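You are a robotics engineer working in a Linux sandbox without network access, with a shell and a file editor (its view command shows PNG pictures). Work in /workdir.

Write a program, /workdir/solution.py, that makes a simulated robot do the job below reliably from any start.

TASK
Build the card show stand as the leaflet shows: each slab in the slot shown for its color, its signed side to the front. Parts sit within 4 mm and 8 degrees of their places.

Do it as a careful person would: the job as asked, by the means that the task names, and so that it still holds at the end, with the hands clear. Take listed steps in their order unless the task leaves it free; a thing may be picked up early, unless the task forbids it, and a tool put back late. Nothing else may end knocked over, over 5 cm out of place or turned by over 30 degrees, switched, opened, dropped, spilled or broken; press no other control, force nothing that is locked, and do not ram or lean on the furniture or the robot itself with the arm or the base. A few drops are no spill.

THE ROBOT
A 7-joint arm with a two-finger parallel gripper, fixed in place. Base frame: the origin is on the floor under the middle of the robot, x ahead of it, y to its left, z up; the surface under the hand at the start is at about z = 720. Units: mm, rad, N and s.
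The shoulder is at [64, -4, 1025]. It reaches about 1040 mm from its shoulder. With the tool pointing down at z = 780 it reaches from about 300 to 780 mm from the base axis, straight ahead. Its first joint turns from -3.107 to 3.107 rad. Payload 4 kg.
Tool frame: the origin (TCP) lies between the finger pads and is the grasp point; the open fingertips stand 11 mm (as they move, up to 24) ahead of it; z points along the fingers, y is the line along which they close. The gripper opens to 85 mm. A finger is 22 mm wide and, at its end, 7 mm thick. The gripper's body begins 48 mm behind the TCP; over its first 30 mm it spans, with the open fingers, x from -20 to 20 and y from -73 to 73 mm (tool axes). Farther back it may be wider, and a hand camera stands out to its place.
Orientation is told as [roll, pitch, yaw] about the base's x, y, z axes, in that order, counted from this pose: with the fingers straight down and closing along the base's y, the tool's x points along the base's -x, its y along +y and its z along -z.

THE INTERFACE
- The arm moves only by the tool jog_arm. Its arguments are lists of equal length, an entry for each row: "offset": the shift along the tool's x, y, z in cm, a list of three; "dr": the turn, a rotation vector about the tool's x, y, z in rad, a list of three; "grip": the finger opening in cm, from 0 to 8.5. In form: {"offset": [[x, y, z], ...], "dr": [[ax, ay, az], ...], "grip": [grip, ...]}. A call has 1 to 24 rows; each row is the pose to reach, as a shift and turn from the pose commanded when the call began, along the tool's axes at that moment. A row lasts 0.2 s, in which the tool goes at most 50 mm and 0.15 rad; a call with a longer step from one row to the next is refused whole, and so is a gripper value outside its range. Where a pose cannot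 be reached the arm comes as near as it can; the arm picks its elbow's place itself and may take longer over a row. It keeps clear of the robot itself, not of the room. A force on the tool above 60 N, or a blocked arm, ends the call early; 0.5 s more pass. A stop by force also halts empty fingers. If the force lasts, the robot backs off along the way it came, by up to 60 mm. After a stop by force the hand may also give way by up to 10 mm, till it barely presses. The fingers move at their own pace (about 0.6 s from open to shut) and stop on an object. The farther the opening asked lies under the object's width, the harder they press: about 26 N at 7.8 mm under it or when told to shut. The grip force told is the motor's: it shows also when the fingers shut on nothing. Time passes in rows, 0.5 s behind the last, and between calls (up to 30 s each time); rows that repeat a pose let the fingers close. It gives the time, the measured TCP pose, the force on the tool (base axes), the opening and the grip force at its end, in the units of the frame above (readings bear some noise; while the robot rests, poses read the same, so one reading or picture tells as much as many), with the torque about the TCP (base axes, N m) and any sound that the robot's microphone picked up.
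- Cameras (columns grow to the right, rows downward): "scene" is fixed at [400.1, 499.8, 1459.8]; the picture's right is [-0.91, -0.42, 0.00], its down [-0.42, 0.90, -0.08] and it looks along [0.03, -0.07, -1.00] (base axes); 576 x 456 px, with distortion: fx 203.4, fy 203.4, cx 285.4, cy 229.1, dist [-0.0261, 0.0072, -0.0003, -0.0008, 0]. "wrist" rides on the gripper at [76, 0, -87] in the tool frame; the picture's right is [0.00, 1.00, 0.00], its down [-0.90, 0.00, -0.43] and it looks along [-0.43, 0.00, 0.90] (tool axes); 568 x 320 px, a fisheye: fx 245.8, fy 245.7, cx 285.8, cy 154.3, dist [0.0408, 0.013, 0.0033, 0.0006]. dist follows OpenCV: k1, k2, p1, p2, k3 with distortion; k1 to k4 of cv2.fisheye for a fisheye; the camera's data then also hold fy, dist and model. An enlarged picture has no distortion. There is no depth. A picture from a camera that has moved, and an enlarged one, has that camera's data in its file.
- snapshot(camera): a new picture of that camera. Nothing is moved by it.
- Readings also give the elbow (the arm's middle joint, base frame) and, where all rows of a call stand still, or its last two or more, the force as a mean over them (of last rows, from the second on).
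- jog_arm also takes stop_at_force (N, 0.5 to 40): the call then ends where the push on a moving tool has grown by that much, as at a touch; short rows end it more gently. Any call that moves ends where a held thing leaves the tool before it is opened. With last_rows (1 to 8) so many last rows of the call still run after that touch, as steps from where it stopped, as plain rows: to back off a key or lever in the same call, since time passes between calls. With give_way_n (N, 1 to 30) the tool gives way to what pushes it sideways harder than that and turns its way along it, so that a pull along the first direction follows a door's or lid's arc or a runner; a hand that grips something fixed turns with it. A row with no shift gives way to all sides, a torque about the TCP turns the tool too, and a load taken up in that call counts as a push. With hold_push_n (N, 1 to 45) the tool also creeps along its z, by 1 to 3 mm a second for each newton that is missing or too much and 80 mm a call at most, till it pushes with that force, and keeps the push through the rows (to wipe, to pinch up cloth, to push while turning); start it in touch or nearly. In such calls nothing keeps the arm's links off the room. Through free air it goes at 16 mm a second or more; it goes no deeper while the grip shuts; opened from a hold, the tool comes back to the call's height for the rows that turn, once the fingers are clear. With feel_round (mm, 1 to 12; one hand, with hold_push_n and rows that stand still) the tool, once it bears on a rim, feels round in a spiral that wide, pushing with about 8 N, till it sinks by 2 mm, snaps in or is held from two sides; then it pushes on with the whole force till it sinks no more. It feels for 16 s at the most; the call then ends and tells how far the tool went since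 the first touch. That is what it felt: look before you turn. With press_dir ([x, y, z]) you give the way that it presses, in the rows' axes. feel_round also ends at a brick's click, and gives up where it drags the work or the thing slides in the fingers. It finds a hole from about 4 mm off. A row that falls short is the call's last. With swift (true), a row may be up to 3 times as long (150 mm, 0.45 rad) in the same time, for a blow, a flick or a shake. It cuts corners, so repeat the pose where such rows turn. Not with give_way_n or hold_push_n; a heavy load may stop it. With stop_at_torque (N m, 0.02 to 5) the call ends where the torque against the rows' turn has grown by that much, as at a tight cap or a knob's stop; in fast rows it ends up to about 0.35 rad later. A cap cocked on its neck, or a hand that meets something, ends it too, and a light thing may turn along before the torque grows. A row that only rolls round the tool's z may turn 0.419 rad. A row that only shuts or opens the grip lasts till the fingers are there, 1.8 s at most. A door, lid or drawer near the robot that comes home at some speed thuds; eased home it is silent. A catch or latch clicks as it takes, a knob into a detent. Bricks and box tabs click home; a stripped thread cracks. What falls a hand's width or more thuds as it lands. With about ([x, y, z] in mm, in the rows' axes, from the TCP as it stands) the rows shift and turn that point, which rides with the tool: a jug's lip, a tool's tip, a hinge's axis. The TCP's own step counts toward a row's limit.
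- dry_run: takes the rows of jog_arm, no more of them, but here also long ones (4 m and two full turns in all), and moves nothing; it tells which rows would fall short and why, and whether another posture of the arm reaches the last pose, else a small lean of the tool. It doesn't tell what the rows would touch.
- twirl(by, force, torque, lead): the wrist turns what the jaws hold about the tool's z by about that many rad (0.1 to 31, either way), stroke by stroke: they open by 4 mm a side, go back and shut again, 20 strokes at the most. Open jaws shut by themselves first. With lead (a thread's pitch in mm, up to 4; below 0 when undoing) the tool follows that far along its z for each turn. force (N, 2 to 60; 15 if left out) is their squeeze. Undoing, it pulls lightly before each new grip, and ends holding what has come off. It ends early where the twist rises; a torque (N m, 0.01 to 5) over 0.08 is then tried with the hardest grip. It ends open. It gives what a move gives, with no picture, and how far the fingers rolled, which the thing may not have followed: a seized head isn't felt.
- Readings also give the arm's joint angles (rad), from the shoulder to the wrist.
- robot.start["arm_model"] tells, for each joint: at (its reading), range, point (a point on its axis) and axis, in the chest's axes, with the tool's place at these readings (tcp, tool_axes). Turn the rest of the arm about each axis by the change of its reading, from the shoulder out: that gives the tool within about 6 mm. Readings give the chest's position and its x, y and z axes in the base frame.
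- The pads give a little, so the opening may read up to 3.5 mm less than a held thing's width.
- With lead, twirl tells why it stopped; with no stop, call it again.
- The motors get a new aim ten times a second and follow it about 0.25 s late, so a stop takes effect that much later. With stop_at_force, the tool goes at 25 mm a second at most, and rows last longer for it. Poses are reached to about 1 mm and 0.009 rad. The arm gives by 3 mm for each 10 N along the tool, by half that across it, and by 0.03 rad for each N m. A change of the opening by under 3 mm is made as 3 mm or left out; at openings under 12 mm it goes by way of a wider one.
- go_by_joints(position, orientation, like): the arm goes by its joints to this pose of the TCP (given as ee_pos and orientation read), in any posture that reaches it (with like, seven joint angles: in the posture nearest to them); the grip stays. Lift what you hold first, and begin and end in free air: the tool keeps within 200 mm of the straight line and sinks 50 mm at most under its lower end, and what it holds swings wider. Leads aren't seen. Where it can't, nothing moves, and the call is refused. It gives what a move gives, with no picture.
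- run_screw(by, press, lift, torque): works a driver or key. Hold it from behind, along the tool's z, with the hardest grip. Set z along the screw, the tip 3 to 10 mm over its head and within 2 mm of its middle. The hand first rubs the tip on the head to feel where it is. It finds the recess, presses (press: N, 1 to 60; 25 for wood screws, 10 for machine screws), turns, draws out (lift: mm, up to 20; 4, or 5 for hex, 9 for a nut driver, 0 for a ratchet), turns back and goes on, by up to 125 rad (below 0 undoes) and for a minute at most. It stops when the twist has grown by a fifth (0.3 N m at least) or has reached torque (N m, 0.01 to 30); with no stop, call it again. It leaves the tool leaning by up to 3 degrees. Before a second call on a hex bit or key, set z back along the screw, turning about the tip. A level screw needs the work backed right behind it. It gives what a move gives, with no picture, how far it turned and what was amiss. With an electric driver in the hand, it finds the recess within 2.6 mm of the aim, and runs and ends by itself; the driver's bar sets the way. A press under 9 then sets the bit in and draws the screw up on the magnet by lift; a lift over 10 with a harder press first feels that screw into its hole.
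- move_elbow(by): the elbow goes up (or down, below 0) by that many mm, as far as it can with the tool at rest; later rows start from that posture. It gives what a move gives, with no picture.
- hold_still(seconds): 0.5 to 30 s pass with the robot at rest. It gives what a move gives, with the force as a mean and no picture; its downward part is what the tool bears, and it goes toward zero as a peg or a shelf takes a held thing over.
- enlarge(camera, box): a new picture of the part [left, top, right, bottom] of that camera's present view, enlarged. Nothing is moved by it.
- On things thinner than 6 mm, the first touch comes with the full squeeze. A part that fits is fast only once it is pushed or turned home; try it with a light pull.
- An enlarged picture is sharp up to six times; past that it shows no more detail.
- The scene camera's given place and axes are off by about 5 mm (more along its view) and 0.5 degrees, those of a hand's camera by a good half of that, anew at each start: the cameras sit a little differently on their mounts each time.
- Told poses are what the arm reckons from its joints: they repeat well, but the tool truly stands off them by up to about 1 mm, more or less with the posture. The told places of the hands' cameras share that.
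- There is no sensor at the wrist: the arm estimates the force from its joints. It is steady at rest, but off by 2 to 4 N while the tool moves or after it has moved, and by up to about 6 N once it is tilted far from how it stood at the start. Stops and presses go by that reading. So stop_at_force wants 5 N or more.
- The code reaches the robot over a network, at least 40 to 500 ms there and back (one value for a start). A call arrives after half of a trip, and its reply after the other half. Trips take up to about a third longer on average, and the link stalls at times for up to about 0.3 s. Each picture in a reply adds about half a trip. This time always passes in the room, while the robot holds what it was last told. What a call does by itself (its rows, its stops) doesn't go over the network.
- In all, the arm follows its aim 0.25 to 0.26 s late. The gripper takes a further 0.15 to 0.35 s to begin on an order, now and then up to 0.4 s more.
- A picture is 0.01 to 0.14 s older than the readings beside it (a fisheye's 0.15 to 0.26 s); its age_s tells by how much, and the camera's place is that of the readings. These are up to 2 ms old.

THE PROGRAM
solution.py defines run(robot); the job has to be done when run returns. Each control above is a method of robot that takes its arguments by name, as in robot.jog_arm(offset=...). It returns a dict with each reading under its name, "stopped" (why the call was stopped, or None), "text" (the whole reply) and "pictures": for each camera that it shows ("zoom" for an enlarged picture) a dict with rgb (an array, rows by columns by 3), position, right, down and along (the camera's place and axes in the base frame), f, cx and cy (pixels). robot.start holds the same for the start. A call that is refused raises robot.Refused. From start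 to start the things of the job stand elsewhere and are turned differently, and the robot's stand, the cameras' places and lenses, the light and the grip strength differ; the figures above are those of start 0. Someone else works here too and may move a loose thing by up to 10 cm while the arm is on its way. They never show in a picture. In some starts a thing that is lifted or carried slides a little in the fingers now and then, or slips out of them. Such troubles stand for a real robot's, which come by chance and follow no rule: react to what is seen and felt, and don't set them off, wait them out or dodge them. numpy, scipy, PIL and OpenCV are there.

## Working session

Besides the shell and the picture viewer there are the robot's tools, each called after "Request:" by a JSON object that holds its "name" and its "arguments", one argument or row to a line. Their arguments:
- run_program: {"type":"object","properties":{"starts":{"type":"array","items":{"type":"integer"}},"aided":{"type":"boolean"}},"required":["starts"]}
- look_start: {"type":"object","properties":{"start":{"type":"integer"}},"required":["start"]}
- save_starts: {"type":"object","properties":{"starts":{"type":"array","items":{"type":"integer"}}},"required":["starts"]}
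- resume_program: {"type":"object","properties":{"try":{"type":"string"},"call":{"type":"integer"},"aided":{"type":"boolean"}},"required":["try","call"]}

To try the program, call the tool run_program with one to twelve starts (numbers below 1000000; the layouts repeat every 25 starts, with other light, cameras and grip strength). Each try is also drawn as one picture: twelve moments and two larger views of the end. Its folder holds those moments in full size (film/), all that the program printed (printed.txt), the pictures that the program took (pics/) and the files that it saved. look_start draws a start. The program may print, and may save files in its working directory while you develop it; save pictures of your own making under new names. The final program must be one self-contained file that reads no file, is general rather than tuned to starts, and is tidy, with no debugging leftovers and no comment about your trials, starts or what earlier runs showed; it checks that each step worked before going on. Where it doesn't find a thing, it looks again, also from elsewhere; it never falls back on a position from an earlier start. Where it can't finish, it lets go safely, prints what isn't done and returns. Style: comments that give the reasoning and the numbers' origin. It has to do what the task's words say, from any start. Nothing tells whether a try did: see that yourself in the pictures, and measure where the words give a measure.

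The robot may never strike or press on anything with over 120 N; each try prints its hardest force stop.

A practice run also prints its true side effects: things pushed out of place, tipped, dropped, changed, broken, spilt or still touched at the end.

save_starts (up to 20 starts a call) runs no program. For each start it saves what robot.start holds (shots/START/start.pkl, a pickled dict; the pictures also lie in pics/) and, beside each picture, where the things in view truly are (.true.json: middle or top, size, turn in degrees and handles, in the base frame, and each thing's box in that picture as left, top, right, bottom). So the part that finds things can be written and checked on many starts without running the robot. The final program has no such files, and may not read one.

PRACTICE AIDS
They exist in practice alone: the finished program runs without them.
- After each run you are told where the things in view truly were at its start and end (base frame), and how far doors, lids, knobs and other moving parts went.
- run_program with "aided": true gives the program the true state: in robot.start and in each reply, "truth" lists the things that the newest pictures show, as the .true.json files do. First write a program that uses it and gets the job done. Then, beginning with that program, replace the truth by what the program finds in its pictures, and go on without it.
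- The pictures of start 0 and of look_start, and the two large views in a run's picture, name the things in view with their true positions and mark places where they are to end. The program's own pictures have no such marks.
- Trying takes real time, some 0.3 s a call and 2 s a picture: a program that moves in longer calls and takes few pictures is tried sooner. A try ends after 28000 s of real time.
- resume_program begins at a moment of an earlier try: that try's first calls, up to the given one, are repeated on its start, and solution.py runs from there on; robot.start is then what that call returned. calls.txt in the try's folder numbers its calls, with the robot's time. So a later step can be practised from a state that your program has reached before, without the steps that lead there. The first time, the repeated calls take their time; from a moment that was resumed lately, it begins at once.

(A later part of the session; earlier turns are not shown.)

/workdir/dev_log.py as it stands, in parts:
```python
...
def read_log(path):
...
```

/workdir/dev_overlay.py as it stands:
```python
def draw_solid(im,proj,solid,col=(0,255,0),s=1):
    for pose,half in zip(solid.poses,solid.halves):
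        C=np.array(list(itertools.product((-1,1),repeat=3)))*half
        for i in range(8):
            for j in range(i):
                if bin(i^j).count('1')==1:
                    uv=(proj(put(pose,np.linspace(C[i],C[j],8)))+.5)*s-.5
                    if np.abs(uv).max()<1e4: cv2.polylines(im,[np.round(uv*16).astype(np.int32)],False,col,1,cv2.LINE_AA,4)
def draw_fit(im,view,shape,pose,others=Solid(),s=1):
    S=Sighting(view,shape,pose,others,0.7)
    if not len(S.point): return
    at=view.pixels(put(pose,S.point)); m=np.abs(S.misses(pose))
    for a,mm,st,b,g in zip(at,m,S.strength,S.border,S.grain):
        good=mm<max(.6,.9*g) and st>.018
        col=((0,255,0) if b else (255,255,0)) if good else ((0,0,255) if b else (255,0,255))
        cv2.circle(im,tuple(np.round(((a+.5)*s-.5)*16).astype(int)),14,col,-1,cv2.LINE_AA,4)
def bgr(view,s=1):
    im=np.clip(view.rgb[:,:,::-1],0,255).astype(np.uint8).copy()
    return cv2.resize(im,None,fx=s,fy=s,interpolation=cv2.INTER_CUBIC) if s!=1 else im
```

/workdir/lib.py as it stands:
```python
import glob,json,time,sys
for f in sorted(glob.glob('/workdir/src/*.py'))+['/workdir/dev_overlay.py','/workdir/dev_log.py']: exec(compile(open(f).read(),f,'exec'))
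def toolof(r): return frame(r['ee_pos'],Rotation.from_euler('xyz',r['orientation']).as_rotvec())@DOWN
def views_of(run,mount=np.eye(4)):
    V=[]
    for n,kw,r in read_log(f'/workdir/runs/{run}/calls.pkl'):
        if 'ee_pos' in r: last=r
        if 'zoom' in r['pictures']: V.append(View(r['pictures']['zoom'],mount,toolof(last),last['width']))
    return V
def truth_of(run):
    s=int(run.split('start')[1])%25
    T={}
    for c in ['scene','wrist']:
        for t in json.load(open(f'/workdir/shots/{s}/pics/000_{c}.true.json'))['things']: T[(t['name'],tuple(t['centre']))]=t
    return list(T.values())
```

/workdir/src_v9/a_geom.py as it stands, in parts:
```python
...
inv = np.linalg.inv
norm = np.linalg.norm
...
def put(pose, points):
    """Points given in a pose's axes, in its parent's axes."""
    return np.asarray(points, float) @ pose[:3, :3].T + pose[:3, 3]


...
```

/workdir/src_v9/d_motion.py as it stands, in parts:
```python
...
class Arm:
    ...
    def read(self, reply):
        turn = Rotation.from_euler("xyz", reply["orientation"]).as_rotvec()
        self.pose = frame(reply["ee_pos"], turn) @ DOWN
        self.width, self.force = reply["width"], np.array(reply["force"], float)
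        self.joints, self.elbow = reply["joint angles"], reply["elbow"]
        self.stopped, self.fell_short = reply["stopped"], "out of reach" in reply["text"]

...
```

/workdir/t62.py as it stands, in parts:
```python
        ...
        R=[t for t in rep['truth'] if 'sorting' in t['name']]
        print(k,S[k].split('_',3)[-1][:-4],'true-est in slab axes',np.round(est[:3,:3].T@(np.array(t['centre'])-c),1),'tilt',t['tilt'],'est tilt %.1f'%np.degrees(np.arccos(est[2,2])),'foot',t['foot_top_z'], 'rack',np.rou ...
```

Request:
{"name": "run_program", "arguments": {
  "starts": [217,242,220,221],
  "aided": true
}}

```text
start 217: the program ran to its end; ended at 1815 s after 1040 calls; force stops 0; side effects: none; picture: runs/042_start217/film.png
truly, at the start (base frame, mm): display base middle [557.0, 363.0, 732.0], turned -174.0 degrees; short post middle [390.0, 612.0, 766.0], turned -35.0 degrees; short post middle [340.0, 646.0, 766.0], turned -35.0 degrees; slotted rail middle [289.0, 519.0, 751.0], turned -35.0 degrees; tall post middle [439.0, 578.0, 799.0], turned -35.0 degrees; tall post middle [291.0, 680.0, 799.0], turned -35.0 degrees; slotted rail middle [328.0, 575.0, 751.0], turned -35.0 degrees; autograph slab middle [787.0, 103.0, 794.0], turned -43.0 degrees; autograph slab middle [756.0, 221.0, 794.0], turned 137.0 degrees; autograph slab middle [742.0, 55.0, 794.0], turned 137.0 degrees; autograph slab middle [831.0, 150.0, 794.0], turned -43.0 degrees; autograph slab middle [666.0, 127.0, 794.0], turned -43.0 degrees; autograph slab middle [711.0, 174.0, 794.0], turned -43.0 degrees; foam block middle [328.0, 575.0, 730.0], turned -35.0 degrees
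truly, at the end (base frame, mm): display base middle [557.0, 363.0, 732.0], turned -174.0 degrees; short post middle [660.0, 373.0, 770.0], turned 96.0 degrees; short post middle [455.0, 353.0, 770.0], turned 96.0 degrees; slotted rail middle [563.0, 306.0, 870.0], turned 5.0 degrees; tall post middle [665.0, 316.0, 803.0], turned -84.0 degrees; tall post middle [461.0, 296.0, 803.0], turned 96.0 degrees; slotted rail middle [558.0, 363.0, 805.0], turned 5.0 degrees; autograph slab middle [787.0, 103.0, 794.0], turned -43.0 degrees; autograph slab middle [509.0, 416.0, 797.0], turned -174.0 degrees; autograph slab middle [602.0, 367.0, 869.0], turned -175.0 degrees; autograph slab middle [513.0, 359.0, 869.0], turned -175.0 degrees; autograph slab middle [607.0, 310.0, 934.0], turned -175.0 degrees; autograph slab middle [520.0, 302.0, 934.0], turned -175.0 degrees; foam block middle [328.0, 575.0, 730.0], turned -35.0 degrees; card show stand leaflet middle [832.0, 565.0, 853.0], turned -43.0 degrees
Not done: red slab
 1815 #1040 done, real 2022 s, cpu 256 s

start 242: the program ran to its end; ended at 1941 s after 1031 calls; force stops 0; side effects: none; picture: runs/042_start242/film.png
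truly, at the start (base frame, mm): display base middle [557.0, 363.0, 732.0], turned -174.0 degrees; short post middle [390.0, 612.0, 766.0], turned -35.0 degrees; short post middle [340.0, 646.0, 766.0], turned -35.0 degrees; slotted rail middle [289.0, 519.0, 751.0], turned -35.0 degrees; tall post middle [439.0, 578.0, 799.0], turned -35.0 degrees; tall post middle [291.0, 680.0, 799.0], turned -35.0 degrees; slotted rail middle [328.0, 575.0, 751.0], turned -35.0 degrees; autograph slab middle [787.0, 103.0, 794.0], turned -43.0 degrees; autograph slab middle [756.0, 221.0, 794.0], turned 137.0 degrees; autograph slab middle [742.0, 55.0, 794.0], turned 137.0 degrees; autograph slab middle [831.0, 150.0, 794.0], turned -43.0 degrees; autograph slab middle [666.0, 127.0, 794.0], turned -43.0 degrees; autograph slab middle [711.0, 174.0, 794.0], turned -43.0 degrees; sorting block middle [749.0, 138.0, 734.0], turned -43.0 degrees
truly, at the end (base frame, mm): display base middle [557.0, 363.0, 732.0], turned -174.0 degrees; short post middle [660.0, 374.0, 770.0], turned 96.0 degrees; short post middle [454.0, 353.0, 770.0], turned 96.0 degrees; slotted rail middle [563.0, 306.0, 870.0], turned 5.0 degrees; tall post middle [666.0, 316.0, 803.0], turned -85.0 degrees; tall post middle [461.0, 296.0, 803.0], turned 95.0 degrees; slotted rail middle [557.0, 364.0, 805.0], turned 6.0 degrees; autograph slab middle [786.0, 102.0, 794.0], turned -43.0 degrees; autograph slab middle [507.0, 416.0, 797.0], turned -174.0 degrees; autograph slab middle [601.0, 368.0, 869.0], turned -174.0 degrees; autograph slab middle [513.0, 359.0, 869.0], turned -174.0 degrees; autograph slab middle [607.0, 310.0, 934.0], turned -174.0 degrees; autograph slab middle [518.0, 301.0,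 934.0], turned -174.0 degrees; foam block middle [328.0, 575.0, 730.0], turned -35.0 degrees; card show stand leaflet middle [832.0, 565.0, 853.0], turned -43.0 degrees
Not done: red slab
 1941 #1031 done, real 2094 s, cpu 240 s

start 220: the program ran to its end; ended at 1351 s after 817 calls; force stops 0; side effects: none; picture: runs/042_start220/film.png
truly, at the start (base frame, mm): display base middle [504.0, 430.0, 732.0], turned -134.0 degrees; short post middle [309.0, 685.0, 766.0], turned -46.0 degrees; short post middle [267.0, 729.0, 766.0], turned -46.0 degrees; slotted rail middle [192.0, 615.0, 751.0], turned -46.0 degrees; tall post middle [350.0, 642.0, 799.0], turned -46.0 degrees; tall post middle [226.0, 772.0, 799.0], turned -46.0 degrees; slotted rail middle [241.0, 662.0, 751.0], turned -46.0 degrees; autograph slab middle [687.0, 133.0, 794.0], turned -57.0 degrees; autograph slab middle [685.0, 256.0, 794.0], turned 123.0 degrees; autograph slab middle [633.0, 98.0, 794.0], turned 123.0 degrees; autograph slab middle [742.0, 168.0, 794.0], turned -57.0 degrees; autograph slab middle [576.0, 185.0, 794.0], turned -57.0 degrees; autograph slab middle [631.0, 221.0, 794.0], turned -57.0 degrees; foam block middle [240.0, 661.0, 730.0], turned -46.0 degrees
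truly, at the end (base frame, mm): display base middle [504.0, 430.0, 732.0], turned -134.0 degrees; short post middle [576.0, 503.0, 770.0], turned 136.0 degrees; short post middle [431.0, 356.0, 770.0], turned 46.0 degrees; slotted rail middle [545.0, 389.0, 870.0], turned 46.0 degrees; tall post middle [617.0, 462.0, 803.0], turned -44.0 degrees; tall post middle [474.0, 315.0, 803.0], turned 136.0 degrees; slotted rail middle [504.0, 429.0, 805.0], turned -134.0 degrees; autograph slab middle [493.0, 501.0, 797.0], turned -134.0 degrees; autograph slab middle [432.0, 438.0, 797.0], turned -134.0 degrees; autograph slab middle [534.0, 460.0, 869.0], turned -134.0 degrees; autograph slab middle [473.0, 397.0, 869.0], turned -134.0 degrees; autograph slab middle [576.0, 421.0, 934.0], turned -134.0 degrees; autograph slab middle [515.0, 358.0, 934.0], turned -134.0 degrees
  348 #198 TROUBLE in carry the part slipped out of the fingers poa:0.94 w 0.0 F [1.6, 0.3, -1.1] stopped in row 11: the held thing left t
Trying again: the part slipped out of the fingers.
  936 #543 TROUBLE in insert the red slab does not go in sre:1.00 bwa:0.94 w 6.2 F [-0.6, -2.4, -2.2] 
Trying again: the red slab does not go in.
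 1034 #618 TROUBLE in insert the red slab does not go in sre:1.00 bwa:0.93 w 6.2 F [0.9, -0.5, -2.3] 
Trying again: the red slab does not go in.
 1146 #700 TROUBLE in insert the red slab does not go in sre:1.00 tpa:0.95 w 6.2 F [4.7, -0.7, 7.7] 
Trying again: the red slab does not go in.
The stand is built.
 1350 #817 done, real 1736 s, cpu 173 s

start 221: the program ran to its end; ended at 865 s after 514 calls; force stops 0; side effects: none; picture: runs/042_start221/film.png
truly, at the start (base frame, mm): display base middle [525.0, 357.0, 732.0], turned 161.0 degrees; short post middle [349.0, 612.0, 766.0], turned -45.0 degrees; short post middle [307.0, 655.0, 766.0], turned -45.0 degrees; slotted rail middle [234.0, 540.0, 751.0], turned -45.0 degrees; tall post middle [391.0, 570.0, 799.0], turned -45.0 degrees; tall post middle [264.0, 697.0, 799.0], turned -45.0 degrees; slotted rail middle [282.0, 588.0, 751.0], turned -45.0 degrees; autograph slab middle [763.0, 15.0, 794.0], turned -61.0 degrees; autograph slab middle [769.0, 137.0, 794.0], turned 119.0 degrees; autograph slab middle [707.0, -17.0, 794.0], turned 119.0 degrees; autograph slab middle [820.0, 46.0, 794.0], turned -61.0 degrees; autograph slab middle [656.0, 73.0, 794.0], turned -61.0 degrees; autograph slab middle [712.0, 105.0, 794.0], turned -61.0 degrees; sorting block middle [738.0, 60.0, 734.0], turned -61.0 degrees
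truly, at the end (base frame, mm): display base middle [525.0, 357.0, 732.0], turned 161.0 degrees; short post middle [623.0, 323.0, 770.0], turned 71.0 degrees; short post middle [428.0, 391.0, 770.0], turned 161.0 degrees; slotted rail middle [506.0, 303.0, 870.0], turned -19.0 degrees; tall post middle [604.0, 269.0, 803.0], turned 71.0 degrees; tall post middle [409.0, 337.0, 803.0], turned 71.0 degrees; slotted rail middle [525.0, 358.0, 805.0], turned 161.0 degrees; autograph slab middle [586.0, 398.0, 797.0], turned 161.0 degrees; autograph slab middle [502.0, 427.0, 797.0], turned 161.0 degrees; autograph slab middle [568.0, 343.0, 869.0], turned 161.0 degrees; autograph slab middle [484.0, 372.0, 869.0], turned 160.0 degrees; autograph slab middle [548.0, 289.0, 934.0], turned 161.0 degrees; autograph slab middle [464.0, 318.0, 934.0], turned 160.0 degrees
The stand is built.
  865 #514 done, real 1156 s, cpu 154 s
```

```bash
cd /workdir; ls runs/042_start217 | head -40; grep -n -i "red" runs/042_start217/trace.txt | cut -c1-220 | head -60
```

```text
calls.pkl
calls.txt
film
film.png
ov_039_calibrate.jpg
ov_045_look_for_label.jpg
ov_050_see_loose.jpg
ov_056_see_loose.jpg
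ov_069_see_joint.jpg
ov_072_see_joint.jpg
ov_080_see_built.jpg
ov_084_see_loose.jpg
ov_090_see_loose.jpg
ov_1009_see_loose.jpg
ov_1013_see_loose.jpg
ov_101_see_joint.jpg
ov_1027_see_joint.jpg
ov_1030_see_joint.jpg
ov_1039_see_built.jpg
ov_104_see_joint.jpg
ov_112_see_built.jpg
ov_117_see_loose.jpg
ov_123_see_loose.jpg
ov_136_see_joint.jpg
ov_139_see_joint.jpg
ov_147_see_built.jpg
ov_151_see_loose.jpg
ov_157_see_loose.jpg
ov_169_see_joint.jpg
ov_172_see_joint.jpg
ov_180_see_built.jpg
ov_184_see_loose.jpg
ov_190_see_loose.jpg
ov_204_see_joint.jpg
ov_207_see_joint.jpg
ov_215_see_built.jpg
ov_219_see_loose.jpg
ov_223_see_loose.jpg
ov_235_see_joint.jpg
ov_238_see_joint.jpg
3:   51 #39 check_parts lost: rack, foam, left tall post, right tall post, top rail, left short post, right short post, middle rail, orange slab, purple slab, green slab, blue slab, red slab, yellow slab  cpu 0
101:  770 #437   plan red slab open 26 [ 0.  0. 65.] [array([-0.05, -0.07, 28.  ])] down 0.96 cpu 7
102:  785 #441 see_loose red slab [-0.4  0.   0.5] [  1   0 -12] sre:1.00 cpu 0
103:  793 #447 see_loose red slab [0.1 0.3 0.5] [1 0 2] sre:1.00 cpu 0
104:  807 #457 pick red slab w 6.5 at [  4.   0. 100.] tool z [ 0.29  0.   -0.96] q [692.83   1.23   2.07   0.26]  cpu 7
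109:  856 #486   plan red slab open 26 [ 0.  0. 65.] [array([ 0.  , -0.05, 28.  ])] down 0.96 cpu 8
110:  869 #490 see_loose red slab [0.3 0.5 0.1] [ 3  0 -2] sre:1.00 cpu 0
111:  877 #496 see_loose red slab [-0.1  0.6  0.3] [3 0 2] sre:1.00 cpu 0
112:  891 #506 pick red slab w 6.5 at [  4.   0. 101.] tool z [ 0.29  0.   -0.96] q [693.91   1.24   2.07   0.26]  cpu 8
117:  938 #534   plan red slab open 26 [ 0.  0. 65.] [array([ 0.01, -0.05, 28.  ])] down 0.96 cpu 7
118:  949 #538 see_loose red slab [0.2 0.2 0.2] [ 2  0 -3] sre:1.00 cpu 0
119:  958 #544 see_loose red slab [-0.2  0.1  0.4] [3 0 0] sre:1.00 cpu 0
120:  971 #554 pick red slab w 6.5 at [  4.   0. 100.] tool z [ 0.3   0.   -0.95] q [693.2    1.23   2.07   0.27]  cpu 7
125: 1019 #582   plan red slab open 26 [ 0.  0. 65.] [array([ 0.01, -0.06, 28.  ])] down 0.96 cpu 10
126: 1034 #586 see_loose red slab [0.2 0.4 0.1] [ 1  0 -1] sre:1.00 cpu 0
127: 1042 #592 see_loose red slab [-0.2  0.3  0.3] [ 3  0 -1] sre:1.00 cpu 0
128: 1056 #602 pick red slab w 6.5 at [  4.   0. 101.] tool z [ 0.3   0.   -0.95] q [692.32   1.23   2.06   0.27]  cpu 11
133: 1103 #630   plan red slab open 26 [ 0.  0. 65.] [array([ 0.01, -0.07, 28.  ])] down 0.96 cpu 11
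134: 1118 #634 see_loose red slab [ 0.2  0.1 -0.1] [ 1  0 -2] sre:1.00 cpu 0
135: 1127 #640 see_loose red slab [0.2 0.4 0.3] [2 0 0] sre:1.00 cpu 0
136: 1141 #650 pick red slab w 6.5 at [  4.   0. 100.] tool z [ 0.3   0.   -0.96] q [694.45   1.25   2.07   0.26]  cpu 11
141: 1186 #676   plan red slab open 26 [ 0.  0. 65.] [array([ 0.02, -0.08, 28.  ])] down 0.96 cpu 9
142: 1200 #680 see_loose red slab [0.3 0.1 0.3] [ 2  0 -3] sre:1.00 cpu 0
143: 1209 #686 see_loose red slab [0.  0.2 0.2] [1 0 2] sre:1.00 cpu 0
144: 1223 #696 pick red slab w 6.5 at [  3.   0. 101.] tool z [ 0.3   0.   -0.96] q [694.54   1.25   2.06   0.26]  cpu 10
149: 1270 #724   plan red slab open 26 [ 0.  0. 65.] [array([ 0.01, -0.08, 28.  ])] down 0.96 cpu 11
150: 1286 #728 see_loose red slab [0.3 0.5 0. ] [1 0 3] sre:1.00 cpu 0
151: 1294 #734 see_loose red slab [-0.1  0.1  0.4] [2 0 0] sre:1.00 cpu 0
152: 1308 #744 pick red slab w 6.5 at [  3.   0. 100.] tool z [ 0.29  0.   -0.96] q [693.27   1.24   2.07   0.26]  cpu 11
157: 1355 #772   plan red slab open 26 [ 0.  0. 65.] [array([-0.01, -0.08, 28.  ])] down 0.96 cpu 8
158: 1368 #776 see_loose red slab [0.2 0.1 0.2] [0 0 1] sre:1.00 cpu 0
159: 1376 #782 see_loose red slab [0.3 0.3 0.4] [0 0 2] sre:1.00 cpu 0
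160: 1390 #792 pick red slab w 6.5 at [  3.   0. 100.] tool z [ 0.29  0.   -0.96] q [696.51   1.26   2.08   0.26]  cpu 8
165: 1435 #818   plan red slab open 26 [ 0.  0. 65.] [array([-0.01, -0.06, 28.  ])] down 0.96 cpu 9
166: 1449 #822 see_loose red slab [0.1 0.1 0.1] [0 0 2] sre:1.00 cpu 0
167: 1457 #828 see_loose red slab [-0.3  0.1  0.4] [ 0  0 -2] sre:1.00 cpu 0
168: 1471 #838 pick red slab w 6.5 at [  3.   0. 100.] tool z [ 0.3   0.   -0.96] q [693.94   1.25   2.06   0.27]  cpu 9
173: 1515 #863   plan red slab open 26 [ 0.  0. 65.] [array([-0.  , -0.08, 28.  ])] down 0.96 cpu 7
174: 1526 #867 see_loose red slab [0.1 0.1 0.2] [0 0 3] sre:1.00 cpu 0
175: 1532 #871 see_loose red slab [0.1 0.1 0.3] [0 0 1] sre:1.00 cpu 0
176: 1546 #881 pick red slab w 6.5 at [  2.   0. 101.] tool z [ 0.3   0.   -0.95] q [695.51   1.25   2.07   0.27]  cpu 7
181: 1593 #909   plan red slab open 26 [ 0.  0. 65.] [array([-0.01, -0.08, 28.  ])] down 0.96 cpu 6
182: 1604 #913 see_loose red slab [ 0.3 -0.1  0.1] [ 1  0 -2] sre:1.00 cpu 0
183: 1612 #919 see_loose red slab [-0.2  0.3  0.3] [1 0 1] sre:1.00 cpu 0
184: 1627 #929 pick red slab w 6.5 at [  4.   0. 100.] tool z [ 0.29  0.   -0.96] q [695.75   1.25   2.08   0.26]  cpu 7
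189: 1674 #957   plan red slab open 26 [ 0.  0. 65.] [array([-0.  , -0.08, 28.  ])] down 0.96 cpu 7
190: 1686 #961 see_loose red slab [ 0.2 -0.1  0.1] [-1  0 -1] sre:1.00 cpu 0
191: 1694 #967 see_loose red slab [-0.1 -0.   0.4] [-1  0  3] sre:1.00 cpu 0
192: 1708 #977 pick red slab w 6.5 at [  4.   0. 101.] tool z [ 0.3   0.   -0.95] q [695.     1.25   2.07   0.27]  cpu 8
```

```bash
cd /workdir && cat dev_trace.py | head -90; awk '$1>=800' runs/042_start220/trace.txt | cut -c1-200 | head -70
```

```text
import os,sys,traceback
_robot=None; _depth=[0]; _pic=[0]
_tf=open('trace.txt','w')
def _say(*a,loud=False):
    print('%5.0f #%d'%(_robot.last['time'],_robot.n),*a,flush=True,file=_tf)
    if loud: print('%5.0f #%d'%(_robot.last['time'],_robot.n),*a,flush=True)
_fit=fit; _fits=[]
def fit(views,shape,pose,prior,others=Solid(),pivot=None,reach=2.5):
    r=_fit(views,shape,pose,prior,others,pivot,reach)
    if len(views)==1: _fits.append((views[0],shape,r[0],others,r[1],pose))
    return r
def _dump(tag):
    seen={}
    for v,sh,p,o,m,p0 in sorted(_fits,key=lambda f:f[4]): seen.setdefault(id(v),(v,{}))[1][sh.kind+sh.colour]=(sh,p,o)
    for v,d in seen.values():
        im=bgr(v)
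        for sh,p,o in d.values(): draw_fit(im,v,sh,p,o)
        cv2.putText(im,'%d %s'%(_robot.n,tag),(4,560),0,.6,(255,255,255),2)
        cv2.imwrite('ov_%03d_%s.jpg'%(_robot.n,tag),im)
def _rel(a,b):
    d=inv(a)@b; return '%s %s'%(np.round(d[:3,3],1),np.round(turn_of(d)*1000).astype(int))
def _wrap(cls,name,after=None,pics=False):
    if not hasattr(cls,name): return
    f=getattr(cls,name)
    def g(self,*a,**k):
        if pics: _fits.clear()
        pre=dict(grasp=getattr(self,'grasp',None),base=self.base.pose if hasattr(self,'base') else None,pose=getattr(a[0],'pose',None) if a else None,t=_time.process_time(),held=self.held,n=len(_fits))
        try: r=f(self,*a,**k)
        except Trouble as e:
            if not getattr(e,'told',0): _say('TROUBLE in',name,e,_marks(),'w',_robot.last['width'],'F',_robot.last['force'],(_robot.last['stopped'] or '')[:40],loud=True); e.told=1
            if pics: _dump(name)
            raise
        if after:
            t=after(self,r,pre,*a)
            if t: _say(name,t,_marks() if pics else '','cpu %.0f'%(_time.process_time()-pre['t']))
        if pics: _dump(name)
        return r
    setattr(cls,name,g)
def _marks():
    d={}
    for f in _fits: d[f[1].kind[0]+f[1].colour[:2]]=max(d.get(f[1].kind[0]+f[1].colour[:2],0),round(float(f[4]),2))
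    return ' '.join('%s:%.2f'%kv for kv in d.items())
def _pp(q): return '%s:%s'%(q.name[:2]+q.shape.kind[0],None if q.pose is None else '%.0f,%.0f,%.0f/%.0f/%.0f%s'%(*put(q.pose,q.shape.middle),np.degrees(heading(q.pose[:3,0])),np.degrees(np.arccos(min(1,q.pose[2,2]))),'' if q.side_known else '?'))
def _state(s,tag):
    pickle.dump(dict(n=_robot.n,mount=s.arm.mount,gain=s.arm.gain,grasp=s.grasp,held=s.held and s.held.name,poses={p.name:(p.pose,p.built) for p in [s.base,s.rack,s.foam]+s.parts}),open('state_%03d_%s.pkl'%(_robot.n,tag),'wb'))
def _prewrap(name):
    f=getattr(Builder,name)
    def g(self,*a,**k): _state(self,name); return f(self,*a,**k)
    setattr(Builder,name,g)
for _n in ('pick','carry','find_fallen','see_joint','survey','inspect','see_loose'): _prewrap(_n)
_wrap(Builder,'calibrate',lambda s,r,p:'%s base %s %.1f'%(np.round(s.arm.mount[:3,3],1),s.base.pose[:3,3],np.degrees(heading(s.base.pose[:3,0]))),True)
_wrap(Builder,'survey',lambda s,r,p,*a:' '.join(_pp(q) for q in [s.rack,s.foam]+s.parts if not q.built))
_wrap(Builder,'check_parts',lambda s,r,p,*a:'lost: '+', '.join(q.name for q in [s.rack,s.foam]+s.parts if q.pose is None))
_wrap(Builder,'find_standing',lambda s,r,p,*a:'lost: '+', '.join(q.name for q in [s.rack,s.foam]+s.parts if q.pose is None))
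_wrap(Builder,'find_fallen',lambda s,r,p,part,*a:_pp(part))
_wrap(Builder,'look_for_label',lambda s,r,p,part,*a:_fits and ' '.join(_pp(q) for q in s.parts[6:] if not q.built),True)
_cg=Arm.can_go
def can_go(self,*w):
    r=_cg(self,*w)
    if not r or _robot.n<3: _say('  can_go',r,_robot.lastreply['text'][:170],np.array(self.joints))
    return r
Arm.can_go=can_go
_wrap(Builder,'see_loose',lambda s,r,p,part,*a:part.name+' '+_rel(p['pose'],part.pose),True)
_wrap(Builder,'see_joint',lambda s,r,p,*a:'held %s stand %s'%(_rel(np.eye(4),p['grasp']@inv(s.grasp)),_rel(p['base'],s.base.pose)),True)
_wrap(Builder,'see_built',lambda s,r,p,part,*a:'%s %s'%(part.name,_rel(part.seat.pose(),r[0])),True)
_wrap(Builder,'pick',lambda s,r,p,part,*a:'%s w %.1f at %s tool z %s q %s'%(part.name,s.arm.width,np.round(put(s.grasp,fingertip(s.arm.width))),s.grasp[:3,2],np.array(posture(s.arm.pose))))
_wrap(Builder,'carry',lambda s,r,p,*a:'to %s roll %.2f/%.2f depth %.1f down %.2f q %s j %s'%('stand' if r.seat is s.held.seat else r.seat.carrier.name+'!',r.roll,r.last_roll,r.depth,-s.arm.pose[2,2],np.array(posture(s.arm.pose)),np.array(s.arm.joints)[[2,5,6]]))
_wrap(Builder,'insert',lambda s,r,p,pl,*a:'%s off %s F %s %s'%(r,np.round(put(inv(pl.pose(pl.depth))@s.arm.pose@inv(s.grasp),pl.shape.tip)-pl.shape.tip,1),s.arm.force,(s.arm.stopped or '')[:20]))
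_wrap(Builder,'push',lambda s,r,p,part,*a:'%s to %s F %s'%(part.name,s.arm.pose[:3,3],s.arm.force))
_wrap(Builder,'straighten',lambda s,r,p,part,*a:part.name)
_wrap(Builder,'set_down',lambda s,r,p,*a:'at %s'%s.arm.pose[:3,3])
_wrap(Builder,'inspect',lambda s,r,p,*a:' '.join('%s:%.0f'%(q.name[:3],1000*turn_of(q.offset())[0]) for q in s.parts[6:]))
for _n in ('release','deliver','recover'): _wrap(Builder,_n)
_hunt=hunt
def hunt(views,shape,*a):
    p,m=_hunt(views,shape,*a); _say('  hunt',shape.kind,shape.colour,None if p is None else (put(p,shape.middle),p[:3,2]),'%.2f'%m)
    if p is not None:
        ims=[bgr(v) for v in views[:12]]
        for im,v in zip(ims,views): draw_solid(im,v.pixels,shape.solid.at(p))
        cv2.imwrite('ov_%03d_hunt.jpg'%_robot.n,np.hstack([cv2.resize(im,(400,400),interpolation=cv2.INTER_AREA) for im in ims]))
    return p,m
_plan_grip=plan_grip
def plan_grip(part,*a):
    t=_time.process_time(); g=_plan_grip(part,*a)
    if g is None: _say('  no grip',part.name,'cpu %.0f'%(_time.process_time()-t),loud=True)
    elif _time.process_time()-t>4 or not upright(part.pose): _say('  plan',part.name,'open %.0f'%g.opening,g.approach,g.shifts,'down %.2f'%-(part.pose@g.grasp)[2,2],'cpu %.0f'%(_time.process_time()-t))
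    return g
_follow=Arm.follow
def follow(self,poses,rest=2,**o):
    ok=_follow(self,poses,rest,**o)
  805 #447 see_loose red slab [-0.4 -0.3  0.1] [-1  0 -3] sre:1.00 cpu 0
  811 #451 see_loose red slab [ 0.  -0.1  0.2] [-2  0 -1] sre:1.00 cpu 0
  826 #461 pick red slab w 6.2 at [  0.   0. 100.] tool z [ 0.  0. -1.] q [661.85   1.29   1.93   0.  ]  cpu 4
  833 #465 see_joint held [0.  0.2 0.2] [ 0  0 -1] stand [ 0.3 -0.7 -0.4] [-2  0 -1] sre:1.00 bwa:0.92 cpu 0
  839 #467 carry to stand roll 0.11/0.17 depth 11.2 down 0.99 q [685.36   1.39  -0.15   0.11] j [0.43 1.4  0.01]  cpu 1
  839 #468 see_joint held [-0.  -0.1 -2.5] [0 0 0] stand [-0.2 -0.3  0.6] [-2  1  1] sre:1.00 bwa:0.95 cpu 1
  839 #468 insert False off [ 0.   1.7 17.1] F [ 0.9 -0.7 -2. ]   cpu 1
  842 #471 see_joint held [-0.  -0.2  0. ] [ 0  0 -1] stand [-0.2  0.3  0.1] [ 0 -1 -1] sre:1.00 bwa:0.93 cpu 0
  847 #473 carry to stand roll 0.11/0.17 depth 11.2 down 0.99 q [685.78   1.39  -0.15   0.11] j [0.42 1.41 0.01]  cpu 0
  847 #474 see_joint held [-0.   0.1  0.1] [0 0 0] stand [ 0.2 -0.6  0.2] [-1  0 -1] sre:1.00 bwa:0.95 cpu 0
  854 #479   cut short stopped in row 6: the force on the tool changed by as much a F [ 0.3 -0.5 -1.4] w 6.2 [  0.5   1.5 -10. ] [-1  0 -3] []
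  856 #481 see_joint held [-0.   0.   0.2] [0 0 0] stand [ 0.   0.3 -0.1] [0 0 0] sre:1.00 bwa:0.96 cpu 0
  863 #486   cut short stopped in row 6: the force on the tool changed by as much a F [-1.4  1.  -0.3] w 6.2 [-0.   0.3 -9.9] [-1  0 -3] []
  865 #488 see_joint held [-0.  -0.   0.1] [0 0 0] stand [-0.   0.1  0.1] [0 0 0] sre:1.00 bwa:0.94 cpu 0
  872 #493   cut short stopped in row 6: the force on the tool changed by as much a F [-0.1 -0.5  0.4] w 6.2 [-0.2  0.1 -9.9] [-1 -1 -2] []
  874 #495 see_joint held [-0.  -0.   0.1] [0 0 0] stand [-0.1 -0.3 -0.1] [0 0 0] sre:1.00 bwa:0.95 cpu 0
  881 #500   cut short stopped in row 6: the force on the tool changed by as much a F [ 0.6 -2.6 -0.1] w 6.2 [-0.2  0.5 -9.7] [ 0 -1 -2] []
  882 #502 see_joint held [-0.  -0.   0.1] [0 0 0] stand [0.2 0.3 0. ] [0 0 1] sre:1.00 bwa:0.92 cpu 0
  890 #507   cut short stopped in row 6: the force on the tool changed by as much a F [ 0.7 -0.5  0.7] w 6.2 [  0.6   0.6 -10.7] [ 1  0 -2] []
  891 #509 see_joint held [-0.   0.   0.1] [0 0 0] stand [ 0.1 -0.1  0. ] [ 0  0 -1] sre:1.00 bwa:0.96 cpu 0
  899 #514   cut short stopped in row 6: the force on the tool changed by as much a F [-0.2 -0.8  0.7] w 6.2 [ 0.2  1.2 -9.7] [-3  0 -3] []
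  900 #516 see_joint held [-0.   0.   0.1] [ 0  0 -1] stand [ 0.1  0.3 -0.5] [1 0 2] sre:1.00 bwa:0.96 cpu 0
  908 #521   cut short stopped in row 5: the force on the tool changed by as much a F [-1.6 -0.5 -1.7] w 6.2 [ -0.3  -0.1 -11.3] [-2 -5 -1] []
  909 #523 see_joint held [-0.   0.   0.1] [0 0 0] stand [ 0.1 -0.1  0.2] [-1  0  0] sre:1.00 bwa:0.95 cpu 0
  917 #528   cut short stopped in row 6: the force on the tool changed by as much a F [-0.1 -1.2  0. ] w 6.2 [  0.    0.9 -10.4] [-4 -4 -1] []
  918 #530 see_joint held [-0.2 -0.   0.3] [0 0 0] stand [-0.2 -0.1  0.3] [-1  0  0] sre:1.00 bwa:0.94 cpu 0
  926 #535   cut short stopped in row 6: the force on the tool changed by as much a F [ 0.7 -0.3 -1.2] w 6.2 [ -0.4   0.4 -10.1] [-3 -3 -1] []
  927 #537 see_joint held [-0.   0.   0.1] [0 0 0] stand [-0.1 -0.1  0. ] [ 0  0 -2] sre:1.00 bwa:0.94 cpu 0
  935 #542   cut short stopped in row 7: the force on the tool changed by as much a F [ 0.1 -1.1 -1.3] w 6.2 [ 0.6  0.4 -9. ] [-3 -3 -4] []
  936 #543 TROUBLE in insert the red slab does not go in sre:1.00 bwa:0.94 w 6.2 F [-0.6, -2.4, -2.2] 
  942 #548 see_joint held [-0.1 -0.1  0.3] [0 0 0] stand [ 0.   0.1 -0.2] [0 0 1] sre:1.00 bwa:0.91 cpu 0
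  947 #550 carry to stand roll 0.11/0.17 depth 11.2 down 0.99 q [685.14   1.39  -0.15   0.11] j [ 0.35  1.4  -0.02]  cpu 0
  947 #551 see_joint held [-0.1  0.1  0.2] [0 0 0] stand [ 0.  -0.2  0.1] [ 0  0 -1] sre:1.00 bwa:0.96 cpu 0
  953 #555   cut short stopped in row 6: the force on the tool changed by as much a F [ 1.9 -1.1 -0.1] w 6.2 [  0.1   0.9 -10.5] [-3 -3 -3] []
  954 #557 see_joint held [-0.2 -0.   0.1] [0 0 0] stand [-0.1  0.1 -0.1] [0 0 1] sre:1.00 bwa:0.96 cpu 0
  962 #562   cut short stopped in row 7: the force on the tool changed by as much a F [ 1.  -0.1 -0.8] w 6.2 [ 0.1  0.7 -9.5] [-3 -1 -2] []
  964 #564 see_joint held [ 0.1 -0.   0.3] [ 0 -1  0] stand [-0.1  0.2 -0.1] [0 0 0] sre:1.00 bwa:0.95 cpu 0
  971 #569   cut short stopped in row 5: the force on the tool changed by as much a F [-1.1 -0.5 -0.3] w 6.2 [ -0.3   0.2 -10.4] [-3 -4 -3] []
  972 #571 see_joint held [ 0.1 -0.   0. ] [ 0 -1  0] stand [ 0.2 -0.3  0.2] [-1  0 -1] sre:1.00 bwa:0.96 cpu 0
  980 #576   cut short stopped in row 6: the force on the tool changed by as much a F [-0.2 -0.5 -0.2] w 6.2 [ 0.2  0.6 -9.7] [-3 -3 -4] []
  982 #578 see_joint held [0.1 0.  0.1] [ 0 -1  0] stand [-0.   0.1 -0.1] [0 0 1] sre:1.00 bwa:0.96 cpu 0
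  989 #583   cut short stopped in row 6: the force on the tool changed by as much a F [ 0.2  0.2 -0.1] w 6.2 [  0.2  -0.2 -10.6] [-1 -4 -3] []
  990 #585 see_joint held [-0.  -0.   0.1] [0 0 1] stand [-0. -0.  0.] [0 0 0] sre:1.00 bwa:0.94 cpu 0
  998 #590   cut short stopped in row 5: the force on the tool changed by as much a F [-0.7 -0.8  0.7] w 6.2 [ -1.    1.7 -11. ] [ 1  1 -3] []
  999 #592 see_joint held [-0.2 -0.2  0.1] [ 0  0 -1] stand [-0.2  0.2 -0.4] [ 1 -1  1] sre:1.00 bwa:0.92 cpu 0
 1007 #597   cut short stopped in row 5: the force on the tool changed by as much a F [ 0.1 -0.7 -0.7] w 6.2 [  1.    0.2 -11.3] [-6  1 -1] []
 1008 #599 see_joint held [-0.1  0.1  0.1] [0 0 1] stand [ 0.2 -0.1  0.2] [-1  0 -1] sre:1.00 bwa:0.96 cpu 0
 1016 #604   cut short stopped in row 6: the force on the tool changed by as much a F [ 1.   1.7 -0.3] w 6.2 [  0.5   0.9 -10.3] [-6  3 -3] []
 1017 #606 see_joint held [-0.3 -0.1  0.2] [0 1 0] stand [-0.1  0.   0.1] [0 0 1] sre:1.00 bwa:0.94 cpu 0
 1025 #611   cut short stopped in row 6: the force on the tool changed by as much a F [ 0.6  1.  -0.2] w 6.2 [ -0.4   0.3 -10.3] [-6  2 -2] []
 1026 #613 see_joint held [-0.1 -0.1  0.2] [-1  0  0] stand [ 0.1  0.1 -0.1] [ 0  0 -1] sre:1.00 bwa:0.93 cpu 0
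 1033 #617   cut short stopped in row 6: the force on the tool changed by as much a F [ 1.3 -0.3 -0.1] w 6.2 [  0.1   0.7 -10.1] [ 2 -1 -3] []
 1034 #618 TROUBLE in insert the red slab does not go in sre:1.00 bwa:0.93 w 6.2 F [0.9, -0.5, -2.3] 
 1046 #624 see_joint held [ 0.1  0.  -5.5] [ 0  0 -1] stand [-0.  0.  0.] [0 0 0] sre:0.95 tpa:0.87 cpu 1
 1049 #627 see_joint held [ 0.1 -0.1 -0. ] [-1  0  0] stand [-0.  0.  0.] [0 0 0] sre:0.97 tpa:0.90 cpu 0
 1055 #629 carry to rack! roll 0.00/0.00 depth 22.0 down 1.00 q [574.03   1.07   1.81  -0.  ] j [0.05 1.07 1.84]  cpu 2
 1055 #630 see_joint held [ 0.1 -0.  -0.2] [-1  0  1] stand [-0.  0.  0.] [0 0 0] sre:0.98 tpa:0.94 cpu 0
 1062 #635   cut short stopped in row 5: the force on the tool changed by as much a F [-0.9 -0.4 -1. ] w 6.2 [ -0.3  -0.1 -22.3] [ 1 -4  2] []
 1063 #637 see_joint held [ 0.1 -0.  -0.1] [-1  0  0] stand [-0.  0.  0.] [0 0 0] sre:1.00 tpa:0.94 cpu 0
 1071 #642   cut short stopped in row 5: the force on the tool changed by as much a F [ 1.8 -0.3  0.5] w 6.2 [  0.7  -0.1 -22.3] [ 2 -4  1] []
 1072 #644 see_joint held [ 0.1 -0.1 -0.1] [-1  0  0] stand [-0.  0.  0.] [0 0 0] sre:0.97 tpa:0.94 cpu 0
 1079 #649   cut short stopped in row 5: the force on the tool changed by as much a F [ 1.3  0.2 -1. ] w 6.2 [ -0.3   0.7 -22.1] [ 2 -2  0] []
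 1081 #651 see_joint held [ 0.1 -0.1 -0. ] [-1  0  1] stand [-0.  0.  0.] [0 0 0] sre:1.00 tpa:0.94 cpu 0
 1088 #656   cut short stopped in row 6: the force on the tool changed by as much a F [ 0.4 -0.9 -1.4] w 6.2 [  0.1  -0.3 -20.6] [-1  1  0] []
 1090 #658 see_joint held [-0.1 -0.   0. ] [0 1 0] stand [-0.  0.  0.] [0 0 0] sre:0.98 tpa:0.93 cpu 0
 1097 #663   cut short stopped in row 5: the force on the tool changed by as much a F [-0.8 -1.2 -0.2] w 6.2 [ -0.   -0.2 -21.7] [ 5 -1 -1] []
 1098 #665 see_joint held [ 0.  0. -0.] [0 0 0] stand [-0.  0.  0.] [0 0 0] sre:1.00 tpa:0.94 cpu 0
 1106 #670   cut short stopped in row 5: the force on the tool changed by as much a F [ 1.8 -1.1 -0.4] w 6.2 [  0.    0.7 -22. ] [ 0 -1  0] []
 1107 #672 see_joint held [0. 0. 0.] [ 0  0 -1] stand [-0.  0.  0.] [0 0 0] sre:0.98 tpa:0.94 cpu 0
 1115 #677   cut short stopped in row 5: the force on the tool changed by as much a F [-0.7 -0.3 -0.4] w 6.2 [  0.    0.2 -22.1] [ 1 -1  1] []
```

```bash
cd /workdir && awk '$1>=1115' runs/042_start220/trace.txt | cut -c1-200 | grep -v "cut short" | head -40; python3 - <<'E'
exec(open('lib.py').read())
np.set_printoptions(precision=2,suppress=True)
L=read_log('runs/042_start220/calls.pkl')
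for n,(name,kw,r) in enumerate(L):
    if 'ee_pos' in r: last=r
    if 460<=n<=720 and r.get('truth') and name=='enlarge':
        tool=toolof(last)
        T=[t for t in r['truth'] if 'slab' in t['name']] if isinstance(r['truth'],list) else [t for t in r['truth']['things'] if 'slab' in t['name']]
        t=min(T,key=lambda t:norm(np.array(t['centre'])-tool[:3,3]))
        if n<500 or n>610 and n<645 or n>690: print(n,put(inv(tool),t['centre']),t.get('tilt'),t.get('yaw'),t.get('foot_top_z'),'tool tilt %.1f'%np.degrees(np.arccos(-tool[2,2])))
E
ls runs/042_start220/ov_4[67]* runs/042_start220/ov_6[23]*
```

```text
 1116 #679 see_joint held [ 0.  -0.1 -0. ] [-1  0  0] stand [-0.  0.  0.] [0 0 0] sre:1.00 tpa:0.95 cpu 0
 1125 #686 see_joint held [ 0.  -0.3  0. ] [-2  0  1] stand [-0.  0.  0.] [0 0 0] sre:1.00 tpa:0.93 cpu 0
 1134 #693 see_joint held [0. 0. 0.] [0 0 0] stand [-0.  0.  0.] [0 0 0] sre:1.00 tpa:0.95 cpu 0
 1146 #700 TROUBLE in insert the red slab does not go in sre:1.00 tpa:0.95 w 6.2 F [4.7, -0.7, 7.7] 
 1153 #706 see_joint held [ 0.  -0.3  0. ] [-1  0  2] stand [-0.  0.  0.] [0 0 0] sre:0.80 tpa:0.94 cpu 1
 1158 #708 carry to rack! roll 0.00/0.00 depth 22.0 down 1.00 q [573.61   1.07   1.8   -0.  ] j [-0.    1.07  1.8 ]  cpu 1
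 1158 #709 see_joint held [ 0.  -0.1  0. ] [-1  0  1] stand [-0.  0.  0.] [0 0 0] sre:0.83 tpa:1.00 cpu 1
 1168 #714 insert True off [ 0.  -0.4  0.3] F [ 1.1 -0.5  0.5]   cpu 1
 1197 #729   plan red slab open 26 [ 0.  0. 65.] [array([-0.04,  0.04, 28.  ])] down 1.00 cpu 5
 1208 #733 see_loose red slab [-0.2 -0.   0.4] [-1  0 -3] sre:1.00 cpu 0
 1217 #739 see_loose red slab [0.4 0.1 0.1] [0 0 1] sre:1.00 cpu 0
 1230 #748 pick red slab w 6.2 at [ -1.   0. 100.] tool z [ 0.  0. -1.] q [574.58   1.06   1.8    0.01]  cpu 5
 1237 #752 see_joint held [-0.1  0.2 -0.1] [ 0  0 -1] stand [ 0.5  0.4 -0.3] [2 0 0] sre:1.00 bwa:0.93 cpu 0
 1243 #754 carry to stand roll 0.11/0.17 depth 11.2 down 0.99 q [687.23   1.4   -0.15   0.11] j [ 0.26  1.4  -0.04]  cpu 1
 1243 #755 see_joint held [-0.  -0.1  0.3] [0 0 0] stand [-0.2 -0.7  0.4] [-1  0 -2] sre:1.00 bwa:0.95 cpu 0
 1251 #760 insert True off [ 0.4  0.2 -0.3] F [ 0.6 -1.7  0.6]   cpu 0
 1257 #764 see_built red slab [ 0.   1.  -0.1] [ 8  1 -5] sre:0.99 cpu 0
 1257 #764   plan yellow slab open 26 [ 0.  0. 65.] [array([-0.01, -0.03, 28.  ])] down 1.00 cpu 7
 1273 #769 see_loose yellow slab [ 0.8 -0.2  0.2] [0 0 1] sye:1.00 cpu 0
 1282 #775 see_loose yellow slab [-0.3 -0.2  0.1] [-2  0  0] sye:1.00 cpu 0
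 1297 #785 pick yellow slab w 6.2 at [  1.   0. 101.] tool z [-0.  0. -1.] q [695.93   1.43  -1.38  -0.  ]  cpu 7
 1304 #789 see_joint held [ 0.1  0.2 -7. ] [ 0  0 -1] stand [ 0.1  0.4 -0.9] [1 0 2] sye:0.98 bwa:0.92 cpu 1
 1307 #792 see_joint held [-0. -0. -0.] [0 0 0] stand [ 0.4 -0.3 -0.4] [ 1 -1  1] sye:1.00 bwa:0.95 cpu 0
 1313 #794 carry to stand roll 0.08/0.17 depth 14.9 down 1.00 q [600.88   1.14  -0.16   0.08] j [ 0.23  1.14 -0.04]  cpu 2
 1313 #795 see_joint held [ 0.1 -0.1  0.1] [-1 -1  0] stand [-0.6  0.   0.9] [0 0 1] sye:1.00 bwa:0.95 cpu 0
 1322 #800 insert True off [-0.1 -0.1  0.4] F [2.8 0.2 1.2]   cpu 0
 1327 #804 see_built yellow slab [0.1 1.  0. ] [ 6  0 -8] sye:1.00 cpu 0
 1350 #817 see_built orange slab [ 0.2 -0.1 -0.1] [-2 -1  1]  cpu 1
 1350 #817 see_built purple slab [ 0.   0.1 -0.1] [-2 -1 -4]  cpu 1
 1350 #817 see_built green slab [ 0.5  0.6 -0.3] [ 0 -2 -1]  cpu 1
 1350 #817 see_built blue slab [ 0.9  0.3 -0.1] [-2 -2 -1]  cpu 1
 1350 #817 see_built red slab [ 1.   0.2 -0.3] [-2 -6  1]  cpu 0
 1350 #817 see_built yellow slab [ 0.2  0.2 -0.1] [ 0 -3  0]  cpu 0
 1350 #817 inspect ora:-2 pur:-2 gre:-0 blu:-2 red:-2 yel:-0  cpu 4
 1350 #817 done, real 1736 s, cpu 173 s
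465 [ 0.13 -0.13 57.26] 14 -133.0 [1029.0, 1180.0] tool tilt 14.2
468 [-1.71  0.77 61.54] 6 -134.0 [749.0, 886.0] tool tilt 6.2
471 [-1.96 -0.48 61.3 ] 6 -134.0 [782.0, 920.0] tool tilt 6.2
474 [-1.39 -0.13 60.73] 6 -134.0 [752.0, 890.0] tool tilt 6.2
481 [-1.54  0.08 61.46] 6 -134.0 [752.0, 890.0] tool tilt 6.2
488 [-2.39 -0.02 60.94] 6 -134.0 [753.0, 891.0] tool tilt 6.2
495 [-2.1  -0.22 60.22] 6 -134.0 [752.0, 891.0] tool tilt 6.2
613 [-3.86 -0.39 60.09] 8 -135.0 [749.0, 891.0] tool tilt 6.1
624 [-6.35  0.   66.7 ] 6 -58.0 [1022.0, 1165.0] tool tilt 0.4
627 [-5.92 -0.47 66.72] 7 -57.0 [1021.0, 1166.0] tool tilt 0.8
630 [-6.02 -0.73 67.09] 6 -57.0 [749.0, 893.0] tool tilt 0.3
637 [-5.58 -0.19 67.81] 6 -57.0 [749.0, 894.0] tool tilt 0.2
644 [-5.9  -0.98 66.71] 6 -57.0 [750.0, 894.0] tool tilt 0.2
693 [-6.13 -0.31 66.91] 7 -57.0 [750.0, 894.0] tool tilt 0.7
706 [-1.75 -0.23 63.2 ] 1 -57.0 [788.0, 924.0] tool tilt 0.5
709 [-0.96 -0.55 62.9 ] 1 -57.0 [757.0, 894.0] tool tilt 0.5
runs/042_start220/ov_465_see_joint.jpg
runs/042_start220/ov_468_see_joint.jpg
runs/042_start220/ov_471_see_joint.jpg
runs/042_start220/ov_474_see_joint.jpg
runs/042_start220/ov_624_see_joint.jpg
runs/042_start220/ov_627_see_joint.jpg
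runs/042_start220/ov_630_see_joint.jpg
runs/042_start220/ov_637_see_joint.jpg
```

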